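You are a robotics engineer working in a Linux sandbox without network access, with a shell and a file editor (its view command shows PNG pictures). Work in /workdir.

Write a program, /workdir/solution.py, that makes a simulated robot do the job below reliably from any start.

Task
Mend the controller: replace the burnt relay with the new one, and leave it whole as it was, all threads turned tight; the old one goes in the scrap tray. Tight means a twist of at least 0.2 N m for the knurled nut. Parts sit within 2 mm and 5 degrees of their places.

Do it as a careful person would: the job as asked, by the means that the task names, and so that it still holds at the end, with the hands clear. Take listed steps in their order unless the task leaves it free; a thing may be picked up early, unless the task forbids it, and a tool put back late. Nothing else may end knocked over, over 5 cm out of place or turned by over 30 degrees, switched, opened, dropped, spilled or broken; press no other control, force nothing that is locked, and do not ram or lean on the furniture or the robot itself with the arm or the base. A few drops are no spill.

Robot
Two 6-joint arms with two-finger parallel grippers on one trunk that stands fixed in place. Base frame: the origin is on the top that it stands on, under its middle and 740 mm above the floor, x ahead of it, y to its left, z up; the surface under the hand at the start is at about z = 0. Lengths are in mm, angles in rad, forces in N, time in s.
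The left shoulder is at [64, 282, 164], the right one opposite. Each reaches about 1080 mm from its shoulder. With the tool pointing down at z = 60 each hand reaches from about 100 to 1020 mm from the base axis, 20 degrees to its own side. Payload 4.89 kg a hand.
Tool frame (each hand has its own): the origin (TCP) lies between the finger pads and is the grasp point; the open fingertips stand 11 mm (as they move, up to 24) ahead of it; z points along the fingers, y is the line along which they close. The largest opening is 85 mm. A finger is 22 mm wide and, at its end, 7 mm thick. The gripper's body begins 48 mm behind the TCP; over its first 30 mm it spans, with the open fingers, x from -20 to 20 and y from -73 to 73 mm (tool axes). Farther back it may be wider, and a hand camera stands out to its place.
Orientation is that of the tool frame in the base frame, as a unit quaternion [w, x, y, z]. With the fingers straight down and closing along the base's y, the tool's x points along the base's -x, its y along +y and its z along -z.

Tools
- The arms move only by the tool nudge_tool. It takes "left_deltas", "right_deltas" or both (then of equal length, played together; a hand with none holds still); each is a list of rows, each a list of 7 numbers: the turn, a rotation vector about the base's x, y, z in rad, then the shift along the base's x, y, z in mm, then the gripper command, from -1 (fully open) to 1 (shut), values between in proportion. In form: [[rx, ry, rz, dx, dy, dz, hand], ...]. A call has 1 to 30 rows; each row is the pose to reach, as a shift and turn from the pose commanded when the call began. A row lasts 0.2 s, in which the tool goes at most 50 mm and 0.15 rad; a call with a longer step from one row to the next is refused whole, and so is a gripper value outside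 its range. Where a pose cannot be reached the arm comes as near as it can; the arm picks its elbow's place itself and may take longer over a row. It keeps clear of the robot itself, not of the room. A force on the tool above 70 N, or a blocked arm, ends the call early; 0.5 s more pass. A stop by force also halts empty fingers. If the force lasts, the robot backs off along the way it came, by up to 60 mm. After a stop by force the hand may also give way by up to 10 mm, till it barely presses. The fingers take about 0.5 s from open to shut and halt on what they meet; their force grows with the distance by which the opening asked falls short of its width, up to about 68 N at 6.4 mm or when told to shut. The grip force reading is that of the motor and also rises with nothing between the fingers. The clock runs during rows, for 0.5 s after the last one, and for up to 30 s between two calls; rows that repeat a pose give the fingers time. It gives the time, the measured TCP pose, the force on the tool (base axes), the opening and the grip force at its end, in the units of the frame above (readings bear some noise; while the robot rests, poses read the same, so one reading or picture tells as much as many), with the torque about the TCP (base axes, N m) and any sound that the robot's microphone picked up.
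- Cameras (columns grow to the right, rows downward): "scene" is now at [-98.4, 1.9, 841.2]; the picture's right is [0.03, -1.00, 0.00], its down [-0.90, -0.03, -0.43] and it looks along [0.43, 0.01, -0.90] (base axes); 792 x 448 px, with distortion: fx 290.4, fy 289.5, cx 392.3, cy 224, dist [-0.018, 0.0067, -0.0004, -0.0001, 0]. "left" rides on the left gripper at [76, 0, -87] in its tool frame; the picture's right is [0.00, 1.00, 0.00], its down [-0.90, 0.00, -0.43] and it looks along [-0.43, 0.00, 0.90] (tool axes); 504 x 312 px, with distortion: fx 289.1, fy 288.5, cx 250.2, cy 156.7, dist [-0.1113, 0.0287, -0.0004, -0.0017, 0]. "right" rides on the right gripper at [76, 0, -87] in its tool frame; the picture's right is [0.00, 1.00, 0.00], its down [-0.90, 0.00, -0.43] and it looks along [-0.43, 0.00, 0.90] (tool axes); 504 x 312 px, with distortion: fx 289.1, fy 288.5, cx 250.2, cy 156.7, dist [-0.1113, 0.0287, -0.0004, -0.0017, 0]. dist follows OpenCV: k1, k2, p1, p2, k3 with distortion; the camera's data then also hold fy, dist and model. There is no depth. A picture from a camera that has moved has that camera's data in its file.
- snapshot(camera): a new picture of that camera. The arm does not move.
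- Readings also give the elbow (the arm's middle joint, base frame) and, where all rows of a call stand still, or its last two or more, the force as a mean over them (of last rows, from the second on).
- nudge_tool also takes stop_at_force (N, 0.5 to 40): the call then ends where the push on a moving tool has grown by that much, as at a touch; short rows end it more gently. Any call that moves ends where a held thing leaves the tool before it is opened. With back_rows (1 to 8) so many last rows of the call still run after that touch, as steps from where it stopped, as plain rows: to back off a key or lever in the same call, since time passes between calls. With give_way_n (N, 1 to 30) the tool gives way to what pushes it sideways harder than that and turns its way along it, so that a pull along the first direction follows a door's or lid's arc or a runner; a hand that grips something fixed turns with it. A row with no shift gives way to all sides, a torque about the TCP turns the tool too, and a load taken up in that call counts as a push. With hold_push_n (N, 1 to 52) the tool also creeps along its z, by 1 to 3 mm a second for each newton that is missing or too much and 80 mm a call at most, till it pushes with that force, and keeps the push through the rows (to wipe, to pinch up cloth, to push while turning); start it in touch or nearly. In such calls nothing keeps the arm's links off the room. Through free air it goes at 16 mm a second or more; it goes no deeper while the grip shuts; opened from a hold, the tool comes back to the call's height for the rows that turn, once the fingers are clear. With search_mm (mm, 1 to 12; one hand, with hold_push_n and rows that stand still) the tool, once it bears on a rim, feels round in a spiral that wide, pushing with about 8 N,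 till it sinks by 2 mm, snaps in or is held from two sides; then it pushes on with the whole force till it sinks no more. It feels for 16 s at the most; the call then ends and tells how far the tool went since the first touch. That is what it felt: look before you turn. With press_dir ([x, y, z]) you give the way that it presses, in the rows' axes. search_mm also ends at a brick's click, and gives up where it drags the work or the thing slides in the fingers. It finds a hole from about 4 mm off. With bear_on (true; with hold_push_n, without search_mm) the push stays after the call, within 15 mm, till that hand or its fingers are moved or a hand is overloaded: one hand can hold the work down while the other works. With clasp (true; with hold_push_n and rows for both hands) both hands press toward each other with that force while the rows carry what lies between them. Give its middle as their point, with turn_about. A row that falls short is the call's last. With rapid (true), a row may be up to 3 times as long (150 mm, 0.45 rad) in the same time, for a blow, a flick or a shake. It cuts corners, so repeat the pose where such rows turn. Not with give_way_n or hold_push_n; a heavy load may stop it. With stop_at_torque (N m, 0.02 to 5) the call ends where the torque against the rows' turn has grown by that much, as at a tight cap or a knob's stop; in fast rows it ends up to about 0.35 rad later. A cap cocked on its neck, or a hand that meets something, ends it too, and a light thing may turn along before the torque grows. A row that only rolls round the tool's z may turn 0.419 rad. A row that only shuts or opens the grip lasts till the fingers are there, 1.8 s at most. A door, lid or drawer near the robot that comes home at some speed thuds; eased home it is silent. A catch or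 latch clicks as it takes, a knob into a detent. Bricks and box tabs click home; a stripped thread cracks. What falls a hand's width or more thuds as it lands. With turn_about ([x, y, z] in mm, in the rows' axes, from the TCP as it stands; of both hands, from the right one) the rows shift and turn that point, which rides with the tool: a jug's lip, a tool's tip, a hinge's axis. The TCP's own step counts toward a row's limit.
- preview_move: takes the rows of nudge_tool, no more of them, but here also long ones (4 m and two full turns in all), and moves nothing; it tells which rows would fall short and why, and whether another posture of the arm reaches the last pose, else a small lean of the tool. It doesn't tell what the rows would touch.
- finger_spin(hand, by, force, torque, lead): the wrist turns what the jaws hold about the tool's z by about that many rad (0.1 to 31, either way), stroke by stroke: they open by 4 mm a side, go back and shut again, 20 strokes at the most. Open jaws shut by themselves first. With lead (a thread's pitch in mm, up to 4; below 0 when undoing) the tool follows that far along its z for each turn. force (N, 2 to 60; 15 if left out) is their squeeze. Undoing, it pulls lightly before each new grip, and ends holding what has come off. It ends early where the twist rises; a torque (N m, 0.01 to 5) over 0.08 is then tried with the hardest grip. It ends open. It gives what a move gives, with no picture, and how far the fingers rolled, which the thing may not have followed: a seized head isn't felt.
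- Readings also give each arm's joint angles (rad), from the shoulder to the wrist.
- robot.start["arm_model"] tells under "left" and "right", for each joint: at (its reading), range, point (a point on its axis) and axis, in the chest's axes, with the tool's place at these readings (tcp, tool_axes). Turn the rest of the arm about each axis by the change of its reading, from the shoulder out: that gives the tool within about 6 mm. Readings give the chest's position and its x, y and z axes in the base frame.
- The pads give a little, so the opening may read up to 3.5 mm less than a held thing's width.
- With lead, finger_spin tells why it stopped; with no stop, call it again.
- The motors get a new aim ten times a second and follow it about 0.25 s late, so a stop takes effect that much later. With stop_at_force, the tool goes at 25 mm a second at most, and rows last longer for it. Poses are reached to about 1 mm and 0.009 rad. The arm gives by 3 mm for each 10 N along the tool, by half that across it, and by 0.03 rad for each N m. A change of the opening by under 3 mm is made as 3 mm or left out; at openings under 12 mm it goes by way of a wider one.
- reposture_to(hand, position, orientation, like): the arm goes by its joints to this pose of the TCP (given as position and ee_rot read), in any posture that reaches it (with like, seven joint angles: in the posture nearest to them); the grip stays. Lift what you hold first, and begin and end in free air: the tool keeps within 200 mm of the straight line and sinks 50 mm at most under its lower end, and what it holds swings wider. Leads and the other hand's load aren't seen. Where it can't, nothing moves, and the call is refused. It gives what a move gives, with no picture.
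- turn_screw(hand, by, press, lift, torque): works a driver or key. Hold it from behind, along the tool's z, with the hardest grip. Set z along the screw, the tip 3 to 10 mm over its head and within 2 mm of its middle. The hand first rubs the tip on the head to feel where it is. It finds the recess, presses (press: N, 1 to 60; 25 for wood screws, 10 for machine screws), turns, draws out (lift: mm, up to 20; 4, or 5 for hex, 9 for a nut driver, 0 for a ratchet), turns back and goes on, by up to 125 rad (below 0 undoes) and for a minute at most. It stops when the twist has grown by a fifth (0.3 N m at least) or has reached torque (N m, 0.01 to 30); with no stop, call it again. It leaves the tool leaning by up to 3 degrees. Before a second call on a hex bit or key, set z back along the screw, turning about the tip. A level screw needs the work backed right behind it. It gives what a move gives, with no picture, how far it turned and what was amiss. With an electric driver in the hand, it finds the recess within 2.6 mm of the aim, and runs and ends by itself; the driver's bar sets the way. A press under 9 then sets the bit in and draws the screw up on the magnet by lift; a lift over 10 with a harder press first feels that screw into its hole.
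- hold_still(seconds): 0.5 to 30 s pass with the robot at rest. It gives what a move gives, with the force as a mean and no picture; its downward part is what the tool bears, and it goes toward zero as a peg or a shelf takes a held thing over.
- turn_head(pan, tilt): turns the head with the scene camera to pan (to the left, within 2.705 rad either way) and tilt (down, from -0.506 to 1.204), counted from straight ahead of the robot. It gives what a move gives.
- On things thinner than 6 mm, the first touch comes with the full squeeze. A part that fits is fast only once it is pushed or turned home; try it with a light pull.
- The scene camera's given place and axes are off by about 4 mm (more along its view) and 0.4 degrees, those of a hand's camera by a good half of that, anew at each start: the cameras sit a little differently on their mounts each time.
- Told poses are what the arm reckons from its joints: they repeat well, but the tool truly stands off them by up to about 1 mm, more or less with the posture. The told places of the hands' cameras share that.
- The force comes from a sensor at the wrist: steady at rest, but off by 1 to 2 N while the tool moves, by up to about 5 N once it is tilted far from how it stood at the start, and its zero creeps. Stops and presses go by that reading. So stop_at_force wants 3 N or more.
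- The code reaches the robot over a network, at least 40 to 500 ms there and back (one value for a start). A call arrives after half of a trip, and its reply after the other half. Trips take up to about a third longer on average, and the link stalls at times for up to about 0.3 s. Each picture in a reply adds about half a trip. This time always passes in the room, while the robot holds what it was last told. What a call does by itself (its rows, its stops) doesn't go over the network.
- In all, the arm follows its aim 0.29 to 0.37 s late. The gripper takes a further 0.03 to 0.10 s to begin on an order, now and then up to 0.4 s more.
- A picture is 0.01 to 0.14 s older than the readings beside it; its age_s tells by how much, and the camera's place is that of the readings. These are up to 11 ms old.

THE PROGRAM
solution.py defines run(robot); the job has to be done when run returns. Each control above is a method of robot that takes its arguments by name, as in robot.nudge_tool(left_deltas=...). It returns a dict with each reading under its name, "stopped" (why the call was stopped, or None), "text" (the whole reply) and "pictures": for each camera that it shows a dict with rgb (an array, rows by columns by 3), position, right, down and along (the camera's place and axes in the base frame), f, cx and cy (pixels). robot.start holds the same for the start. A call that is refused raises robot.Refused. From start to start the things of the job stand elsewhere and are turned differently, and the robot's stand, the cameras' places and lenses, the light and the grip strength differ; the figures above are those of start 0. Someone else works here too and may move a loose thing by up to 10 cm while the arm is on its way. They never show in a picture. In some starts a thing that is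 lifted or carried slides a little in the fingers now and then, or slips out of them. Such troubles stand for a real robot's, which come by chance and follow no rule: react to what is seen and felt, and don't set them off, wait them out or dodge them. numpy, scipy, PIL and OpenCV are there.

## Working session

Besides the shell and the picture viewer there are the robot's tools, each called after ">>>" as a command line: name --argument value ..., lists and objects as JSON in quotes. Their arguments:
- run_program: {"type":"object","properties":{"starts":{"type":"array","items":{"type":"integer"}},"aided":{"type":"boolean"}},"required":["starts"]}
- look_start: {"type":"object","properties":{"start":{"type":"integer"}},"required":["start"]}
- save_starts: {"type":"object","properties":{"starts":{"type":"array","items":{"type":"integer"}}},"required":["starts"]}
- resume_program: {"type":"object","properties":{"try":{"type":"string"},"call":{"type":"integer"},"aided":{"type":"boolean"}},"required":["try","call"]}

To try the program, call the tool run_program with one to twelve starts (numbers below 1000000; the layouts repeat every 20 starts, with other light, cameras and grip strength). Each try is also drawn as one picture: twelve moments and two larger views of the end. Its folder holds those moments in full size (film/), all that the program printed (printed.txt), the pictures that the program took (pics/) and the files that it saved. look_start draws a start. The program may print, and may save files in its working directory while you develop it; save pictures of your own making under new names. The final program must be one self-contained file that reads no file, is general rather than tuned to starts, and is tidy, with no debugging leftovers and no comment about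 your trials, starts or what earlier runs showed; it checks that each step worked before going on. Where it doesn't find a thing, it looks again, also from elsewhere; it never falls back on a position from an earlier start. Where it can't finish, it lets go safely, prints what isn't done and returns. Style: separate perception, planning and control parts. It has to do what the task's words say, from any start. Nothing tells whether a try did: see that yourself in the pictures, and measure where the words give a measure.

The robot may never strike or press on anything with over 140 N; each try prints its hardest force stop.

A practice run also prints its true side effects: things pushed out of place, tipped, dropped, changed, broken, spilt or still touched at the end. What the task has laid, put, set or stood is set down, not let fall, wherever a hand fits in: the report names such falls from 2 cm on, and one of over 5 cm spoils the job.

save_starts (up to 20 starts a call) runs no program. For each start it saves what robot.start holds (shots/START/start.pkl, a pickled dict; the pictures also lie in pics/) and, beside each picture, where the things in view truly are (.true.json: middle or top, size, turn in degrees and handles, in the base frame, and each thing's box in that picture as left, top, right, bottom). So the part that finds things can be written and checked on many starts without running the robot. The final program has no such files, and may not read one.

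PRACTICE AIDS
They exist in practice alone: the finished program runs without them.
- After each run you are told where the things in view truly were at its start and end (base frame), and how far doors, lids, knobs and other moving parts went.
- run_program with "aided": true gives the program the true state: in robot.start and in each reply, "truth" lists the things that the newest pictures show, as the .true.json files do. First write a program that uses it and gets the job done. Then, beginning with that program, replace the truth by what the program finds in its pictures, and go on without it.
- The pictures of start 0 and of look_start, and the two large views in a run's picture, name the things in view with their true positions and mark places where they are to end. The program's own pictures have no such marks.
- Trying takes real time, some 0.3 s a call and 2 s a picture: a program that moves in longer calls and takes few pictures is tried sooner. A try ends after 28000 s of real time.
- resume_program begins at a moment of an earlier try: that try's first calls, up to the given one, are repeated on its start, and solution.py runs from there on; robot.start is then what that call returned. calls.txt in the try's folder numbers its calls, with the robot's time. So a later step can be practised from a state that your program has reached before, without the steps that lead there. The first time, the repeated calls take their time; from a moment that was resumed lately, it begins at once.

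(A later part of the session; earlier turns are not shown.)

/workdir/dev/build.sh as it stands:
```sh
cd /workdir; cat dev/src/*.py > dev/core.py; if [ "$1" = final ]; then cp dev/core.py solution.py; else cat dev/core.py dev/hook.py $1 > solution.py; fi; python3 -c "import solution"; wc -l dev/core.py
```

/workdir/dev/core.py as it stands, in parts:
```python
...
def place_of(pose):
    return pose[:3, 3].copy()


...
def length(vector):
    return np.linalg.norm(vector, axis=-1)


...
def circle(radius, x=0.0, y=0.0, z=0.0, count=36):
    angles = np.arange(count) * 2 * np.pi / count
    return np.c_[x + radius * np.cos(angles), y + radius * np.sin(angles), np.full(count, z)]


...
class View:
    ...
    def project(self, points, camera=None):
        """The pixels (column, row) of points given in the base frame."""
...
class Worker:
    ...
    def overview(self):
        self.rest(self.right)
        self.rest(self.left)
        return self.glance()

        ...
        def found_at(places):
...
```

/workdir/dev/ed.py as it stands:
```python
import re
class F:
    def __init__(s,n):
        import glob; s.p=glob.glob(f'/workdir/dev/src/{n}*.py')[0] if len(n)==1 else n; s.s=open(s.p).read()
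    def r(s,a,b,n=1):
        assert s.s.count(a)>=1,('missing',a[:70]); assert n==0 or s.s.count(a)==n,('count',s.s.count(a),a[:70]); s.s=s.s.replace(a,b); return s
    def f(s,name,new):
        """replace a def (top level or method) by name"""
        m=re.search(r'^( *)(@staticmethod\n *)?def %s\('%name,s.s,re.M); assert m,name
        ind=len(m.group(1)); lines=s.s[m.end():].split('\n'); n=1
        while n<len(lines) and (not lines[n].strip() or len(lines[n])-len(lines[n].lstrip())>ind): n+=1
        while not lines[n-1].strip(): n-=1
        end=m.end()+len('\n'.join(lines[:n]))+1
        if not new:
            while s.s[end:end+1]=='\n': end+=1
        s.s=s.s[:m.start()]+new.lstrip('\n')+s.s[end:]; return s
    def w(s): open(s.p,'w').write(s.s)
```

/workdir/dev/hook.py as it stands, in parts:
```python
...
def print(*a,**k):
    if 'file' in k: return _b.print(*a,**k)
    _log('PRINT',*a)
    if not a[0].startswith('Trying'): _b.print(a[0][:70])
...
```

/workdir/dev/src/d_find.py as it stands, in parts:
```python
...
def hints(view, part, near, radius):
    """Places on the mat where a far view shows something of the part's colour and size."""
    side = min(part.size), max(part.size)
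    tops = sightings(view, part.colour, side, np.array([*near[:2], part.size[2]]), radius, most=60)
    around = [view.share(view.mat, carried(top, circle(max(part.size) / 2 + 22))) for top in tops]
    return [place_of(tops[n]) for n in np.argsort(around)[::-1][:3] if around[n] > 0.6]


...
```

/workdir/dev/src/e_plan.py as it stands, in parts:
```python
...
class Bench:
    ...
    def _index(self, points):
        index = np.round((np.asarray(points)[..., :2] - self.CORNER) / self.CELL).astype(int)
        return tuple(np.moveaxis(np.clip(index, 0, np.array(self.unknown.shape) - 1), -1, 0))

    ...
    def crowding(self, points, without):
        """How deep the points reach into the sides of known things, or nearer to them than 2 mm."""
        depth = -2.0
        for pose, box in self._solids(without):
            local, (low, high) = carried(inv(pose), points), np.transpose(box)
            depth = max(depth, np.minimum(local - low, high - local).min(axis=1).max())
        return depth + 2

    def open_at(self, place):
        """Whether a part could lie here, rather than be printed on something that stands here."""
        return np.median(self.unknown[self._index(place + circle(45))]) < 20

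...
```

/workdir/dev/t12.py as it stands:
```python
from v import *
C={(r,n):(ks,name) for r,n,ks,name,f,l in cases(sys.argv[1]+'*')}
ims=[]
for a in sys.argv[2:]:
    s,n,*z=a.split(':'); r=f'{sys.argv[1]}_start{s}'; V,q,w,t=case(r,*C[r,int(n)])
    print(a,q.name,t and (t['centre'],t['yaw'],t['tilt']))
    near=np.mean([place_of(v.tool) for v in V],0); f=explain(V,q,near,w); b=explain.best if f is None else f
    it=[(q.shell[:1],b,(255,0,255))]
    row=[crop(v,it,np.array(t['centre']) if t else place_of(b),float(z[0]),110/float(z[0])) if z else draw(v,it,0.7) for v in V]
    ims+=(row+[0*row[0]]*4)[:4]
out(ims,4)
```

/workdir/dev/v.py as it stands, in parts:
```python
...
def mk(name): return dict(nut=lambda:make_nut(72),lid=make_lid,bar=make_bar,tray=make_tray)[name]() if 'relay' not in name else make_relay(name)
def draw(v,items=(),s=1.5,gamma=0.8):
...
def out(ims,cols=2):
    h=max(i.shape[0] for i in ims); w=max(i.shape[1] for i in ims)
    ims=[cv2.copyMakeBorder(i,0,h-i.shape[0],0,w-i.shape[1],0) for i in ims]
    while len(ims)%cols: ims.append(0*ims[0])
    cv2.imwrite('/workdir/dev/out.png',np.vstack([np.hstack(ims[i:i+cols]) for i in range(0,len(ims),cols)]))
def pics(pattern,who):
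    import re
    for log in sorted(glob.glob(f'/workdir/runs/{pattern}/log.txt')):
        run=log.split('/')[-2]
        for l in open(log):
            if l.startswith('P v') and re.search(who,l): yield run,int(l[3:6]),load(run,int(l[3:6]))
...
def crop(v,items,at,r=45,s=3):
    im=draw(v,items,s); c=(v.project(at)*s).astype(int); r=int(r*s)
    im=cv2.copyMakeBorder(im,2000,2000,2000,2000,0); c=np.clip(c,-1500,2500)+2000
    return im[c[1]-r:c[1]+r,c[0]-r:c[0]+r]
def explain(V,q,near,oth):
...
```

View /workdir/dev/out.png

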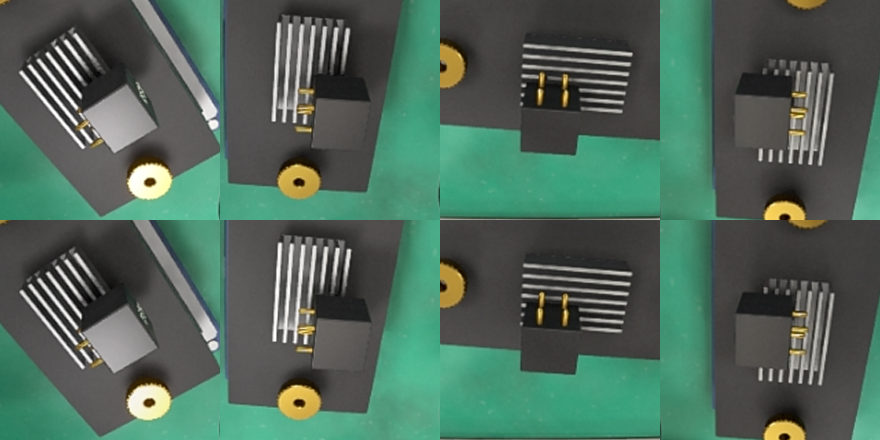

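```bash
cd /workdir/dev && free -m; cat /sys/fs/cgroup/memory.max 2>/dev/null; sed -i 's/return im\[c\[1\]-r:c\[1\]+r,c\[0\]-r:c\[0\]+r\]/return im[c[1]-r:c[1]+r,c[0]-r:c[0]+r].copy()/' v.py && echo 'import resource; print("maxrss MB",resource.getrusage(0).ru_maxrss//1024)' >> t12.py && time python -u t12.py 033 3:0:2 8:0:2 10:0:2
```

```text
               total        used        free      shared  buff/cache   available
Mem:            3984         251        3823          13          68        3733
Swap:              0           0           0
3:0:2 new relay ([332.0, 99.0, 103.0], -3.0, 90)
  rough [502.4  85.9  63.4] z [ 2.8  2.3 -9.3] y [ 8.9 -4.4  1.6] 0.50 66
  rough [506.8  69.6  57.7] z [ 8.8 -3.1  3.6] y [2.1 9.3 2.9] 0.47 33
  rough [493.5  76.5  73.6] z [ 9.2 -1.6  3.6] y [0.3 9.4 3.4] 0.44 112
  rough [494.7 168.   65.6] z [ 4.1  1.6 -9. ] y [ 7.6 -6.   2.5] 0.41 48
  best [517.2 178.1  41.8] z [ 7.9 -4.5  4.1] y [-1.6  5.   8.5] 0.35
  best [335.   98.9 103.6] z [ 0.7 -0.1 10. ] y [-0.1 10.   0.2] 0.66
8:0:2 new relay ([430.0, 153.0, 14.0], 50.0, 90)
  rough [429.  151.8  13. ] z [-7.6  6.5 -0.2] y [6.5 7.6 0.1] 0.49 174
  rough [418.1 146.5  22.4] z [ 8.3 -5.   2.4] y [-4.6 -8.7 -1.9] 0.41 170
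  rough [439.1  49.4  88.7] z [ 3.2 -9.4  1. ] y [-8.8 -3.4 -3.4] 0.36 8
  best [426.9 149.8  14. ] z [-6.3 -7.8 -0.1] y [-0.1 -0.1 10. ] 0.97
10:0:2 new relay ([394.0, 57.0, 14.0], 108.0, 90)
  rough [396.1  52.9  14.6] z [-9.9 -1.5 -0.3] y [-0.4  0.5 10. ] 0.51 130
  rough [441.5  38.6  75.9] z [ 4.6  4.9 -7.4] y [ 8.  -5.8  1.1] 0.49 48
  rough [431.3  29.8  91.9] z [6.8 5.7 4.7] y [-5.5 -0.3  8.3] 0.42 44
  rough [439.   23.7  78.9] z [-4.7  8.8 -0.7] y [8.7 4.8 1.2] 0.39 49
  best [395.8  52.1  12.9] z [ 3.1 -9.5  0. ] y [ 0.  0. 10.] 0.91
maxrss MB 3465
real	1m34.555s
user	1m24.996s
sys	0m12.020s
```

```bash
cd /workdir/dev && time python -u t12.py 033 3:0:80 3:1:80 | grep -v rough
```

```text
3:0:80 new relay ([332.0, 99.0, 103.0], -3.0, 90)
  best [517.2 178.1  41.8] z [ 7.9 -4.5  4.1] y [-1.6  5.   8.5] 0.35
  best [335.   98.9 103.6] z [ 0.7 -0.1 10. ] y [-0.1 10.   0.2] 0.66
3:1:80 new relay ([332.0, 99.0, 103.0], -3.0, 90)
  best [498.5 162.8  64.9] z [9.1 1.2 3.9] y [-3.6 -2.   9.1] 0.32
  best [334.5  98.9 103.6] z [ 0.  -0.2 10. ] y [-0.1 10.   0.2] 0.67
maxrss MB 237
real	1m16.641s
user	1m15.584s
sys	0m0.369s
```

View /workdir/dev/out.png

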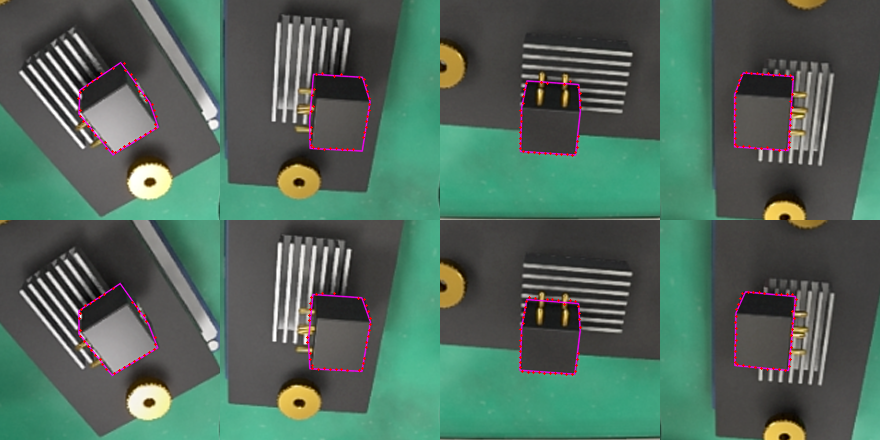

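```bash
cd /workdir && bash dev/build.sh dev/drop2.py
```

```text
2028 dev/core.py
```

>>> run_program --starts '[3,5,6]' --aided true

```text
start 3: the program ran to its end; ended at 82 s after 49 calls; force stops 0; side effects: none; picture: runs/034_start3/film.png
truly, at the start (base frame, mm): finned lid middle [320.0, 110.0, 56.0], turned -90.0 degrees; new relay middle [428.0, 80.0, 14.0], turned -179.0 degrees; knurled nut middle [320.0, 182.0, 78.0], turned -90.0 degrees; knurled nut middle [320.0, 38.0, 78.0], turned -90.0 degrees; scrap tray top [392.0, -162.0, 4.0], turned -115.0 degrees; leaflet middle [596.0, 182.0, 133.0], turned -85.0 degrees; heat sink middle [610.0, -256.0, 14.0], turned -91.0 degrees; parts bin middle [640.0, -255.0, 35.0], turned -91.0 degrees; heat sink middle [669.0, -255.0, 14.0], turned -92.0 degrees; scrap tray middle [392.0, -162.0, 11.0], turned -115.0 degrees; capacitor middle [595.0, -378.0, 23.0], turned -88.0 degrees; capacitor middle [638.0, -378.0, 23.0], turned -87.0 degrees; parts bin middle [640.0, -400.0, 35.0], turned -88.0 degrees; capacitor middle [597.0, -424.0, 23.0], turned -90.0 degrees; capacitor middle [640.0, -423.0, 23.0], turned -88.0 degrees
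truly, at the end (base frame, mm): finned lid middle [320.0, 110.0, 56.0], turned -90.0 degrees; new relay middle [452.0, 160.0, 14.0], turned -179.0 degrees; knurled nut middle [320.0, 182.0, 78.0], turned -90.0 degrees; knurled nut middle [320.0, 38.0, 78.0], turned -90.0 degrees; scrap tray top [392.0, -162.0, 4.0], turned -115.0 degrees; capacitor middle [597.0, -424.0, 23.0], turned -90.0 degrees; capacitor middle [595.0, -378.0, 23.0], turned -88.0 degrees; capacitor middle [640.0, -423.0, 23.0], turned -88.0 degrees; parts bin middle [640.0, -400.0, 35.0], turned -88.0 degrees; capacitor middle [638.0, -378.0, 23.0], turned -87.0 degrees
The relay is replaced and the controller is closed and tight.

start 5: the program ran to its end; ended at 85 s after 52 calls; force stops 0; side effects: none; picture: runs/034_start5/film.png
truly, at the start (base frame, mm): finned lid middle [220.0, 60.0, 56.0], turned -90.0 degrees; new relay middle [186.0, 279.0, 14.0], turned -155.0 degrees; knurled nut middle [220.0, 132.0, 78.0], turned -90.0 degrees; knurled nut middle [220.0, -12.0, 78.0], turned -90.0 degrees; scrap tray top [237.0, -203.0, 4.0], turned -80.0 degrees; leaflet middle [484.0, 145.0, 133.0], turned -92.0 degrees; parts bin middle [540.0, -305.0, 35.0], turned -91.0 degrees; controller base middle [220.0, 60.0, 44.0], turned -90.0 degrees; heat sink middle [569.0, -305.0, 14.0], turned -92.0 degrees; heat sink middle [510.0, -306.0, 14.0], turned -91.0 degrees; capacitor middle [538.0, -429.0, 23.0], turned -87.0 degrees; capacitor middle [495.0, -428.0, 23.0], turned -88.0 degrees; parts bin middle [540.0, -450.0, 35.0], turned -88.0 degrees; capacitor middle [540.0, -474.0, 23.0], turned -88.0 degrees; capacitor middle [497.0, -474.0, 23.0], turned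 -90.0 degrees
truly, at the end (base frame, mm): finned lid middle [220.0, 60.0, 56.0], turned -90.0 degrees; new relay middle [387.0, 436.0, 14.0], turned -126.0 degrees; knurled nut middle [220.0, 132.0, 78.0], turned -90.0 degrees; knurled nut middle [220.0, -12.0, 78.0], turned -90.0 degrees; scrap tray top [237.0, -203.0, 4.0], turned -80.0 degrees; capacitor middle [497.0, -474.0, 23.0], turned -90.0 degrees; capacitor middle [495.0, -428.0, 23.0], turned -88.0 degrees; capacitor middle [540.0, -474.0, 23.0], turned -88.0 degrees; parts bin middle [540.0, -450.0, 35.0], turned -88.0 degrees; capacitor middle [538.0, -429.0, 23.0], turned -87.0 degrees; heat sink middle [510.0, -306.0, 14.0], turned -91.0 degrees; parts bin middle [540.0, -305.0, 35.0], turned -91.0 degrees; heat sink middle [569.0, -305.0, 14.0], turned -92.0 degrees
The relay is replaced and the controller is closed and tight.

start 6: the program ran to its end; ended at 68 s after 45 calls; force stops 0; side effects: none; picture: runs/034_start6/film.png
truly, at the start (base frame, mm): finned lid middle [270.0, 110.0, 56.0], turned -90.0 degrees; knurled nut middle [270.0, 182.0, 78.0], turned -90.0 degrees; knurled nut middle [270.0, 38.0, 78.0], turned -90.0 degrees; scrap tray top [339.0, -86.0, 4.0], turned -78.0 degrees; leaflet middle [554.0, 60.0, 133.0], turned -86.0 degrees; parts bin middle [590.0, -255.0, 35.0], turned -91.0 degrees; heat sink middle [560.0, -256.0, 14.0], turned -91.0 degrees; heat sink middle [619.0, -255.0, 14.0], turned -92.0 degrees; scrap tray middle [339.0, -86.0, 11.0], turned -78.0 degrees; capacitor middle [545.0, -378.0, 23.0], turned -88.0 degrees; capacitor middle [588.0, -378.0, 23.0], turned -87.0 degrees; parts bin middle [590.0, -400.0, 35.0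], turned -88.0 degrees; capacitor middle [547.0, -424.0, 23.0], turned -90.0 degrees; capacitor middle [590.0, -423.0, 23.0], turned -88.0 degrees
truly, at the end (base frame, mm): finned lid middle [270.0, 110.0, 56.0], turned -90.0 degrees; knurled nut middle [270.0, 182.0, 78.0], turned -90.0 degrees; knurled nut middle [270.0, 38.0, 78.0], turned -90.0 degrees; scrap tray top [339.0, -86.0, 4.0], turned -78.0 degrees; capacitor middle [547.0, -424.0, 23.0], turned -90.0 degrees; capacitor middle [545.0, -378.0, 23.0], turned -88.0 degrees; capacitor middle [590.0, -423.0, 23.0], turned -88.0 degrees; parts bin middle [590.0, -400.0, 35.0], turned -88.0 degrees; capacitor middle [588.0, -378.0, 23.0], turned -87.0 degrees; heat sink middle [560.0, -256.0, 14.0], turned -91.0 degrees
The relay is replaced and the controller is closed and tight.
```

```bash
cd /workdir && dev/S 034; grep -c DROP runs/034*/log.txt; cat dev/mkres.py; grep -n -A3 "slipped" runs/033_start3/log.txt | cut -c1-150; grep -n "^P v01[2-5]" runs/033_start3/log.txt
```

```text
start3: a move was stopped: held thing left tool
start5: a move was stopped: held thing left tool
start6: a pose was out of reach
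runs/034_start3/log.txt:1
runs/034_start5/log.txt:1
runs/034_start6/log.txt:0
# usage: mkres.py RUN K STEP_INDEX [N_STEPS]
import sys,pickle,base64,zlib,os
run,k,step=sys.argv[1],int(sys.argv[2]),int(sys.argv[3]); n=int(sys.argv[4]) if len(sys.argv)>4 else 99
d=pickle.load(open(f'/workdir/runs/{run}/v{k:03d}.pkl','rb'))
calls=[l.split() for l in open(f'/workdir/runs/{run}/calls.txt')]; print('call',[c for c in calls if c[-1]=='snapshot'][k-1],d['who'],d['load'])
blob=base64.b64encode(zlib.compress(pickle.dumps({q:d[q] for q in('parts','controller','map','err')})))
open('/workdir/dev/res.py','w').write(f'''
import base64 as _b64, zlib as _z
_steps0=Repair.steps
def _steps(s):
    d=_pk.loads(_z.decompress(_b64.b64decode({blob!r})))
    s.bench.unknown=cv2.imdecode(d['map'],-1).astype(float); s.place_controller(d['controller']); s.left.mount_error=d['err']
    s.burnt=s.relays[1]; s.new.seat=s.burnt.seat; s.busy={{s.left}}
    P=s.bench.parts if len(d['parts'])==9 else [*s.nuts,s.lid,s.bar,s.tray,s.burnt,s.new]
    for p,(n,pose,fi,fa) in zip(P,d['parts']): p.pose,p.fitted,p.fallen=pose,fi and n!='tray',fa
    return _steps0(s)[{step}:{step+n}]
Repair.steps=_steps
_i0=Repair.__init__
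def _i(s,robot):
    robot.start['pictures']=robot.snapshot(camera='scene')['pictures']; _i0(s,robot)
Repair.__init__=_i
''')
os.system('bash /workdir/dev/build.sh dev/res.py')
47:TROUBLE the new relay slipped out of the fingers
48-C 59.9 travel<_carry l [320.1 102.1 149.8] e [0. 0. 0.] F [ 0.5 -1.3  0.4] w 0.0 
49-C 62.7 feel<back_off l [319.8 102.3 195.3] e [-0.2  0.3  0.5] F [ 0.1 -0.1 -0.1] w 0.0 
50:PRINT Trying again: the new relay slipped out of the fingers.
51-C 67.2 travel<look_around<look_for l [328.7 114.6 190.3] e [-0.5 -0.1  0.3] F [-0.6 -0.6 -0.3] w 85.1 
52-P v013 left look_around<look_for<_lf
53-   T new relay [332.0, 99.0, 103.0] -3.0 90 [89.0, 117.0]
42:P v012 left note_load<close_on<grasp
52:P v013 left look_around<look_for<_lf
55:P v014 left look_around<look_for<_lf
57:P v015 left look_around<look_for<_lf
```

```bash
cd /workdir && python dev/mkres.py 033_start3 13 1 1; W=300 dev/L 034_start6 "TROUBLE" 8 5
```

```text
2028 dev/core.py
call ['40', '67.3', 's', 'snapshot'] look_around<look_for<_lf None
 PREVIEW 14 [-0. 0. 2.4 25.1 -74.8 60. -1.] left hand would fall short: row 8, 9, 10, 11, 12, 13, 14 (row 8: the arm would meet the other arm; short by 9.0 mm and 0.227 rad; no clear posture reaches the last pose from here)
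C 56.5 travel<look_around<look_for l [317.8 -256. 190.3] e [0.1 0. 0.3] F [-0.4 0.5 -0.9] w 84.8 
P v012 left look_around<look_for<_lf
 PREVIEW 11 [-0. 0. 1.6 -165.3 111. 60. -1.] left hand would fall short: row 4, 5, 6, 7, 8, 9, 10, 11 (row 4: the arm would meet the other arm; short by 14.0 mm and 0.105 rad; no clear posture reaches the last pose from here; it does with the to
 PREVIEW 13 [-0. 0. 2. -221.2 86.6 60. -1.] left hand would fall short: row 3, 4, 5, 6, 7, 8, 9, 10, 11, 12, 13 (row 3: the arm would meet the other arm; short by 7.0 mm and 0.052 rad; no clear posture reaches the last pose from here; it does w
C 60.8 travel<look_around<look_for l [227.9 -208.5 189.7] e [-0.3 0.1 -0.3] F [-0.2 0.1 -0.4] w 84.8 
P v013 left look_around<look_for<_lf
 PREVIEW 19 [0. -0. -3.8 3.7 -25.8 60. -1.] left hand would fall short: row 3, 4, 5, 6, 7, 8, 9, 10, 11, 12, 13, 14, 15, 16, 17, 18, 19 (row 3: the arm would meet the other arm; short by 2.0 mm and 0.297 rad; no clear posture reaches the last p
TROUBLE a pose was out of reach
C 62.6 travel<look_around<look_for l [233.8 -213.5 189.3] e [0. 0. 0.] F [-1.1 -0.3 -0.4] w 84.8 left hand out of reach, approached as far as the arm can: row 2 (row 2: the arm would meet the other arm; short by 13.0 mm and 0.1
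PRINT Trying again: a pose was out of reach.
PRINT The relay is replaced and the controller is closed and tight.
C 68.1 travel<rest<withdraw l [430.2 520.2 350.6] e [0.2 0.2 0.6] F [-0.6 -0.1 -0.8] w 84.8 
END 68.1
```

```bash
cd /workdir && KEEP=1 W=150 dev/L 034_start6 "STEP _carry" 0 22; grep -h "T new relay" runs/0*_start6/log.txt | head -3
```

```text
STEP _carry 35.3 cpu 2
C 40.1 travel<rest<overview l [430.1 519.9 349.6] e [0.1 -0.1 -0.4] F [-0.9 -0.4 0.] w 84.8 
P v009 scene glance<overview<search
 PREVIEW 25 [0. -0. -1. -197.4 -755.2 -120. -1.] left hand would fall short: row 22, 23, 24, 25 (row 22: the arm would meet the other arm; short by 38
 PREVIEW 25 [0. -0. -3.7 -202.5 -750. -120. -1.] left hand would fall short: row 22, 23, 24, 25 (row 22: the arm would meet the other arm; short by 35
C 47.6 travel<look_over<look_for l [319.3 -267.9 169.5] e [-0.2 0.2 -0.5] F [-0.4 -0.5 0.] w 84.8 
P v010 left look_over<look_for<_lf
 find new relay None
 PREVIEW 12 [0. -0. -1. -197. 113.7 80. -1.] left hand would fall short: row 7, 8, 9, 10, 11, 12 (row 7: the arm would meet the other arm; short by 22
C 52.2 travel<look_around<look_for l [181.8 -142.7 189.3] e [-0.4 -0.3 -0.7] F [-0.4 -0.4 -0.1] w 84.8 
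P v011 left look_around<look_for<_lf
 PREVIEW 13 [-0. 0. 2. 50.4 -92.8 60. -1.] left hand would fall short: row 8, 9, 10, 11, 12, 13 (row 8: the arm would meet the other arm; short by 16.
 PREVIEW 14 [-0. 0. 2.4 25.1 -74.8 60. -1.] left hand would fall short: row 8, 9, 10, 11, 12, 13, 14 (row 8: the arm would meet the other arm; short b
C 56.5 travel<look_around<look_for l [317.8 -256. 190.3] e [0.1 0. 0.3] F [-0.4 0.5 -0.9] w 84.8 
P v012 left look_around<look_for<_lf
 PREVIEW 11 [-0. 0. 1.6 -165.3 111. 60. -1.] left hand would fall short: row 4, 5, 6, 7, 8, 9, 10, 11 (row 4: the arm would meet the other arm; short 
 PREVIEW 13 [-0. 0. 2. -221.2 86.6 60. -1.] left hand would fall short: row 3, 4, 5, 6, 7, 8, 9, 10, 11, 12, 13 (row 3: the arm would meet the other a
C 60.8 travel<look_around<look_for l [227.9 -208.5 189.7] e [-0.3 0.1 -0.3] F [-0.2 0.1 -0.4] w 84.8 
P v013 left look_around<look_for<_lf
 PREVIEW 19 [0. -0. -3.8 3.7 -25.8 60. -1.] left hand would fall short: row 3, 4, 5, 6, 7, 8, 9, 10, 11, 12, 13, 14, 15, 16, 17, 18, 19 (row 3: the ar
TROUBLE a pose was out of reach
C 62.6 travel<look_around<look_for l [233.8 -213.5 189.3] e [0. 0. 0.] F [-1.1 -0.3 -0.4] w 84.8 left hand out of reach, approached as far as the arm 
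PRINT Trying again: a pose was out of reach.
   T new relay [207.0, 311.0, 14.0] -101.0 90 [0.0, 28.0]
   T new relay [208.0, 311.0, 14.0] 162.0 90 [0.0, 28.0]
   T new relay [390.0, 96.0, 35.0] -65.0 90 [21.0, 50.0]
```

>>> resume_program --try "033_start3" --call 40 --aided true

```text
start 3: the program ran to its end; ended at 214 s after 85 calls; force stops 0; side effects: none; picture: runs/035_start3/film.png
truly, at the start (base frame, mm): finned lid middle [320.0, 110.0, 56.0], turned -90.0 degrees; new relay middle [428.0, 80.0, 14.0], turned -179.0 degrees; knurled nut middle [320.0, 182.0, 78.0], turned -90.0 degrees; knurled nut middle [320.0, 38.0, 78.0], turned -90.0 degrees; scrap tray top [392.0, -162.0, 4.0], turned -115.0 degrees; leaflet middle [596.0, 182.0, 133.0], turned -85.0 degrees; heat sink middle [610.0, -256.0, 14.0], turned -91.0 degrees; parts bin middle [640.0, -255.0, 35.0], turned -91.0 degrees; heat sink middle [669.0, -255.0, 14.0], turned -92.0 degrees; scrap tray middle [392.0, -162.0, 11.0], turned -115.0 degrees; capacitor middle [595.0, -378.0, 23.0], turned -88.0 degrees; capacitor middle [638.0, -378.0, 23.0], turned -87.0 degrees; parts bin middle [640.0, -400.0, 35.0], turned -88.0 degrees; capacitor middle [597.0, -424.0, 23.0], turned -90.0 degrees; capacitor middle [640.0, -423.0, 23.0], turned -88.0 degrees
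truly, at the end (base frame, mm): finned lid middle [320.0, 110.0, 56.0], turned -90.0 degrees; new relay middle [450.0, -20.0, 17.0], turned -120.0 degrees; knurled nut middle [320.0, 182.0, 78.0], turned -90.0 degrees; knurled nut middle [320.0, 38.0, 78.0], turned -90.0 degrees; scrap tray top [392.0, -162.0, 4.0], turned -115.0 degrees; capacitor middle [597.0, -424.0, 23.0], turned -90.0 degrees; capacitor middle [595.0, -378.0, 23.0], turned -88.0 degrees; capacitor middle [640.0, -423.0, 23.0], turned -88.0 degrees; parts bin middle [640.0, -400.0, 35.0], turned -88.0 degrees; capacitor middle [638.0, -378.0, 23.0], turned -87.0 degrees
The relay is replaced and the controller is closed and tight.
```

```bash
cd /workdir/dev && cat > t24.py <<'E'
from v import *
ims=[]
for run,k,v in pics(sys.argv[1],'glance<overview<search'):
    d=v.d; new=[p for p in d['parts'] if p[0]=='new relay'][0]
    if new[1] is not None: continue
    H=hints(v,mk('new relay'),place_of(d['controller']),450)
    t=[l.split('relay')[1].split(']')[0] for l in open(f'/workdir/runs/{run}/log.txt') if 'T new relay' in l][:1]
    print(run,t,[h[:2] for h in H])
    im=draw(v,[],1.0)
    for h in H: cv2.circle(im,tuple(v.project(h).astype(int)),12,(255,0,255),1)
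    ims.append(im)
out(ims[-1:],1)
E
python t24.py '03[0-4]*'
```

```text
032_start15 [' [164.0, 70.0, 14.0'] [array([152.7,  78.4]), array([ 159.4, -277.1]), array([64.9, -4.8])]
032_start20 [' [154.0, 68.0, 14.0'] [array([158.9,  61.6]), array([ 188.1, -291.6]), array([219.6, -44.1])]
032_start42 [' [226.0, 230.0, 14.0'] [array([229.8, 237.2]), array([ 187. , -282.6]), array([270.3, -30.6])]
032_start43 [' [428.0, 80.0, 14.0'] [array([431.8,  78.3]), array([ 184.3, -292.9]), array([267.5,   8.6])]
032_start44 [' [471.0, 261.0, 14.0'] [array([457.6, 253.7]), array([ 171.8, -288.5]), array([261.8, 202. ])]
032_start45 [' [186.0, 279.0, 14.0'] [array([  64.5, -336.8]), array([  78. , -348.1]), array([78. , 23.2])]
032_start46 [' [207.0, 311.0, 14.0'] [array([ 175. , -282.1]), array([168.3, 289.4]), array([213.3, 203.9])]
032_start47 [' [427.0, 173.0, 14.0'] [array([415.9, 167.4]), array([ 177.4, -289.4]), array([262.9,   9.9])]
032_start48 [' [373.0, 333.0, 14.0'] [array([363.8, 326.8]), array([ 177. , -285.2]), array([215.3, 155.8])]
032_start50 [' [378.0, 42.0, 14.0'] [array([375.3,  37.5]), array([ 179.6, -284.2]), array([217.8, 152.3])]
032_start52 [' [347.0, 350.0, 14.0'] [array([337.5, 352.2]), array([ 542.2, -239.5]), array([ 177.7, -280. ])]
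032_start54 [' [93.0, 168.0, 14.0'] [array([ 89.9, 176.4]), array([ 177.6, -275.9]), array([166.4,  16.6])]
033_start10 [' [378.0, 42.0, 14.0'] [array([377.4,  45.6]), array([177.1, 295.3]), array([ 177.1, -280.7])]
033_start3 [' [428.0, 80.0, 14.0'] [array([425.1,  87.1]), array([ 184.4, -272.9]), array([173.1, 298.6])]
033_start4 [' [471.0, 261.0, 14.0'] [array([461.5, 253.6]), array([ 178. , -281.9]), array([79. , 12.8])]
033_start8 [' [373.0, 333.0, 14.0'] [array([368.3, 336.2]), array([ 179.3, -273.5]), array([170.3, 291.2])]
034_start3 [' [428.0, 80.0, 14.0'] [array([431.9,  87.1]), array([ 184.4, -272.9]), array([267.7, 210.9])]
034_start5 [' [186.0, 279.0, 14.0'] [array([  73.6, -354.5]), array([183.9, 277.7]), array([172.6, -37.3])]
034_start6 [' [207.0, 311.0, 14.0'] [array([ 179.5, -283.1]), array([ 80.5, -15.4]), array([220. ,   9.4])]
```

View /workdir/dev/out.png

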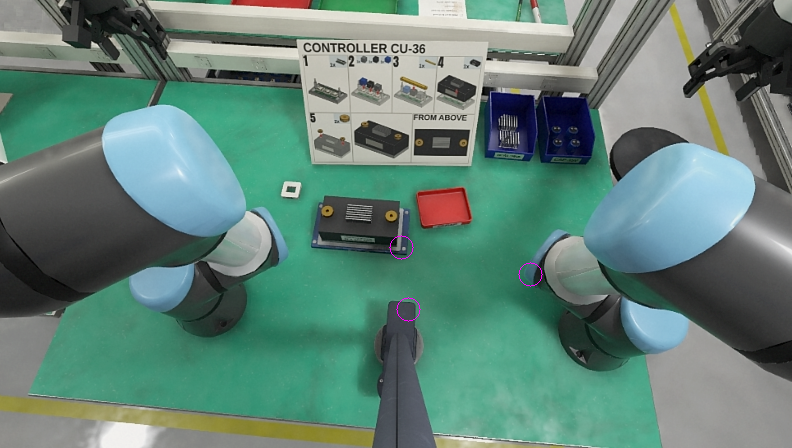

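```bash
cd /workdir/dev && cat > e21.py <<'E'
from ed import F
F('e').r('''        # what it costs to put something down in a cell: the hands are cramped close to the robot
''','''        self.by_robot = sum(length(self.cells - middle) < radius
                            for middle, radius in ((left_foot, 200), (right_foot, 200), ((0, 0), 120))) > 0
        # what it costs to put something down in a cell: the hands are cramped close to the robot
''').r('''        return self.open_at(place) and self.crowding([(*place[:2], 2)], part) < 2
''','''        return self.open_at(place) and self.crowding([(*place[:2], 2)], part) < 2

    def accounts_for(self, place, part):
        """Whether what the head sees at this place is rather the robot itself or another known thing."""
        return self.by_robot[self._index(place)] or self.crowding([(*place[:2], 2)], part) > 2
''').w()
F('g').r('''        if found_at(hints(self.overview(), part, near, 450) + leads):
''','''        from_afar = hints(self.overview(), part, near, 450)
        if found_at([place for place in from_afar if not self.bench.accounts_for(place, part)][:3] + leads):
''').w()
F('d').r('np.argsort(around)[::-1][:3] if','np.argsort(around)[::-1] if').w()
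F('a').r('The file has five parts: geometry, perception, planning, control and the job itself.','In this order: geometry, the parts, perception, planning, control, the handling of parts and the job itself.').w()
E
python e21.py && bash build.sh
```

```text
2035 dev/core.py
```

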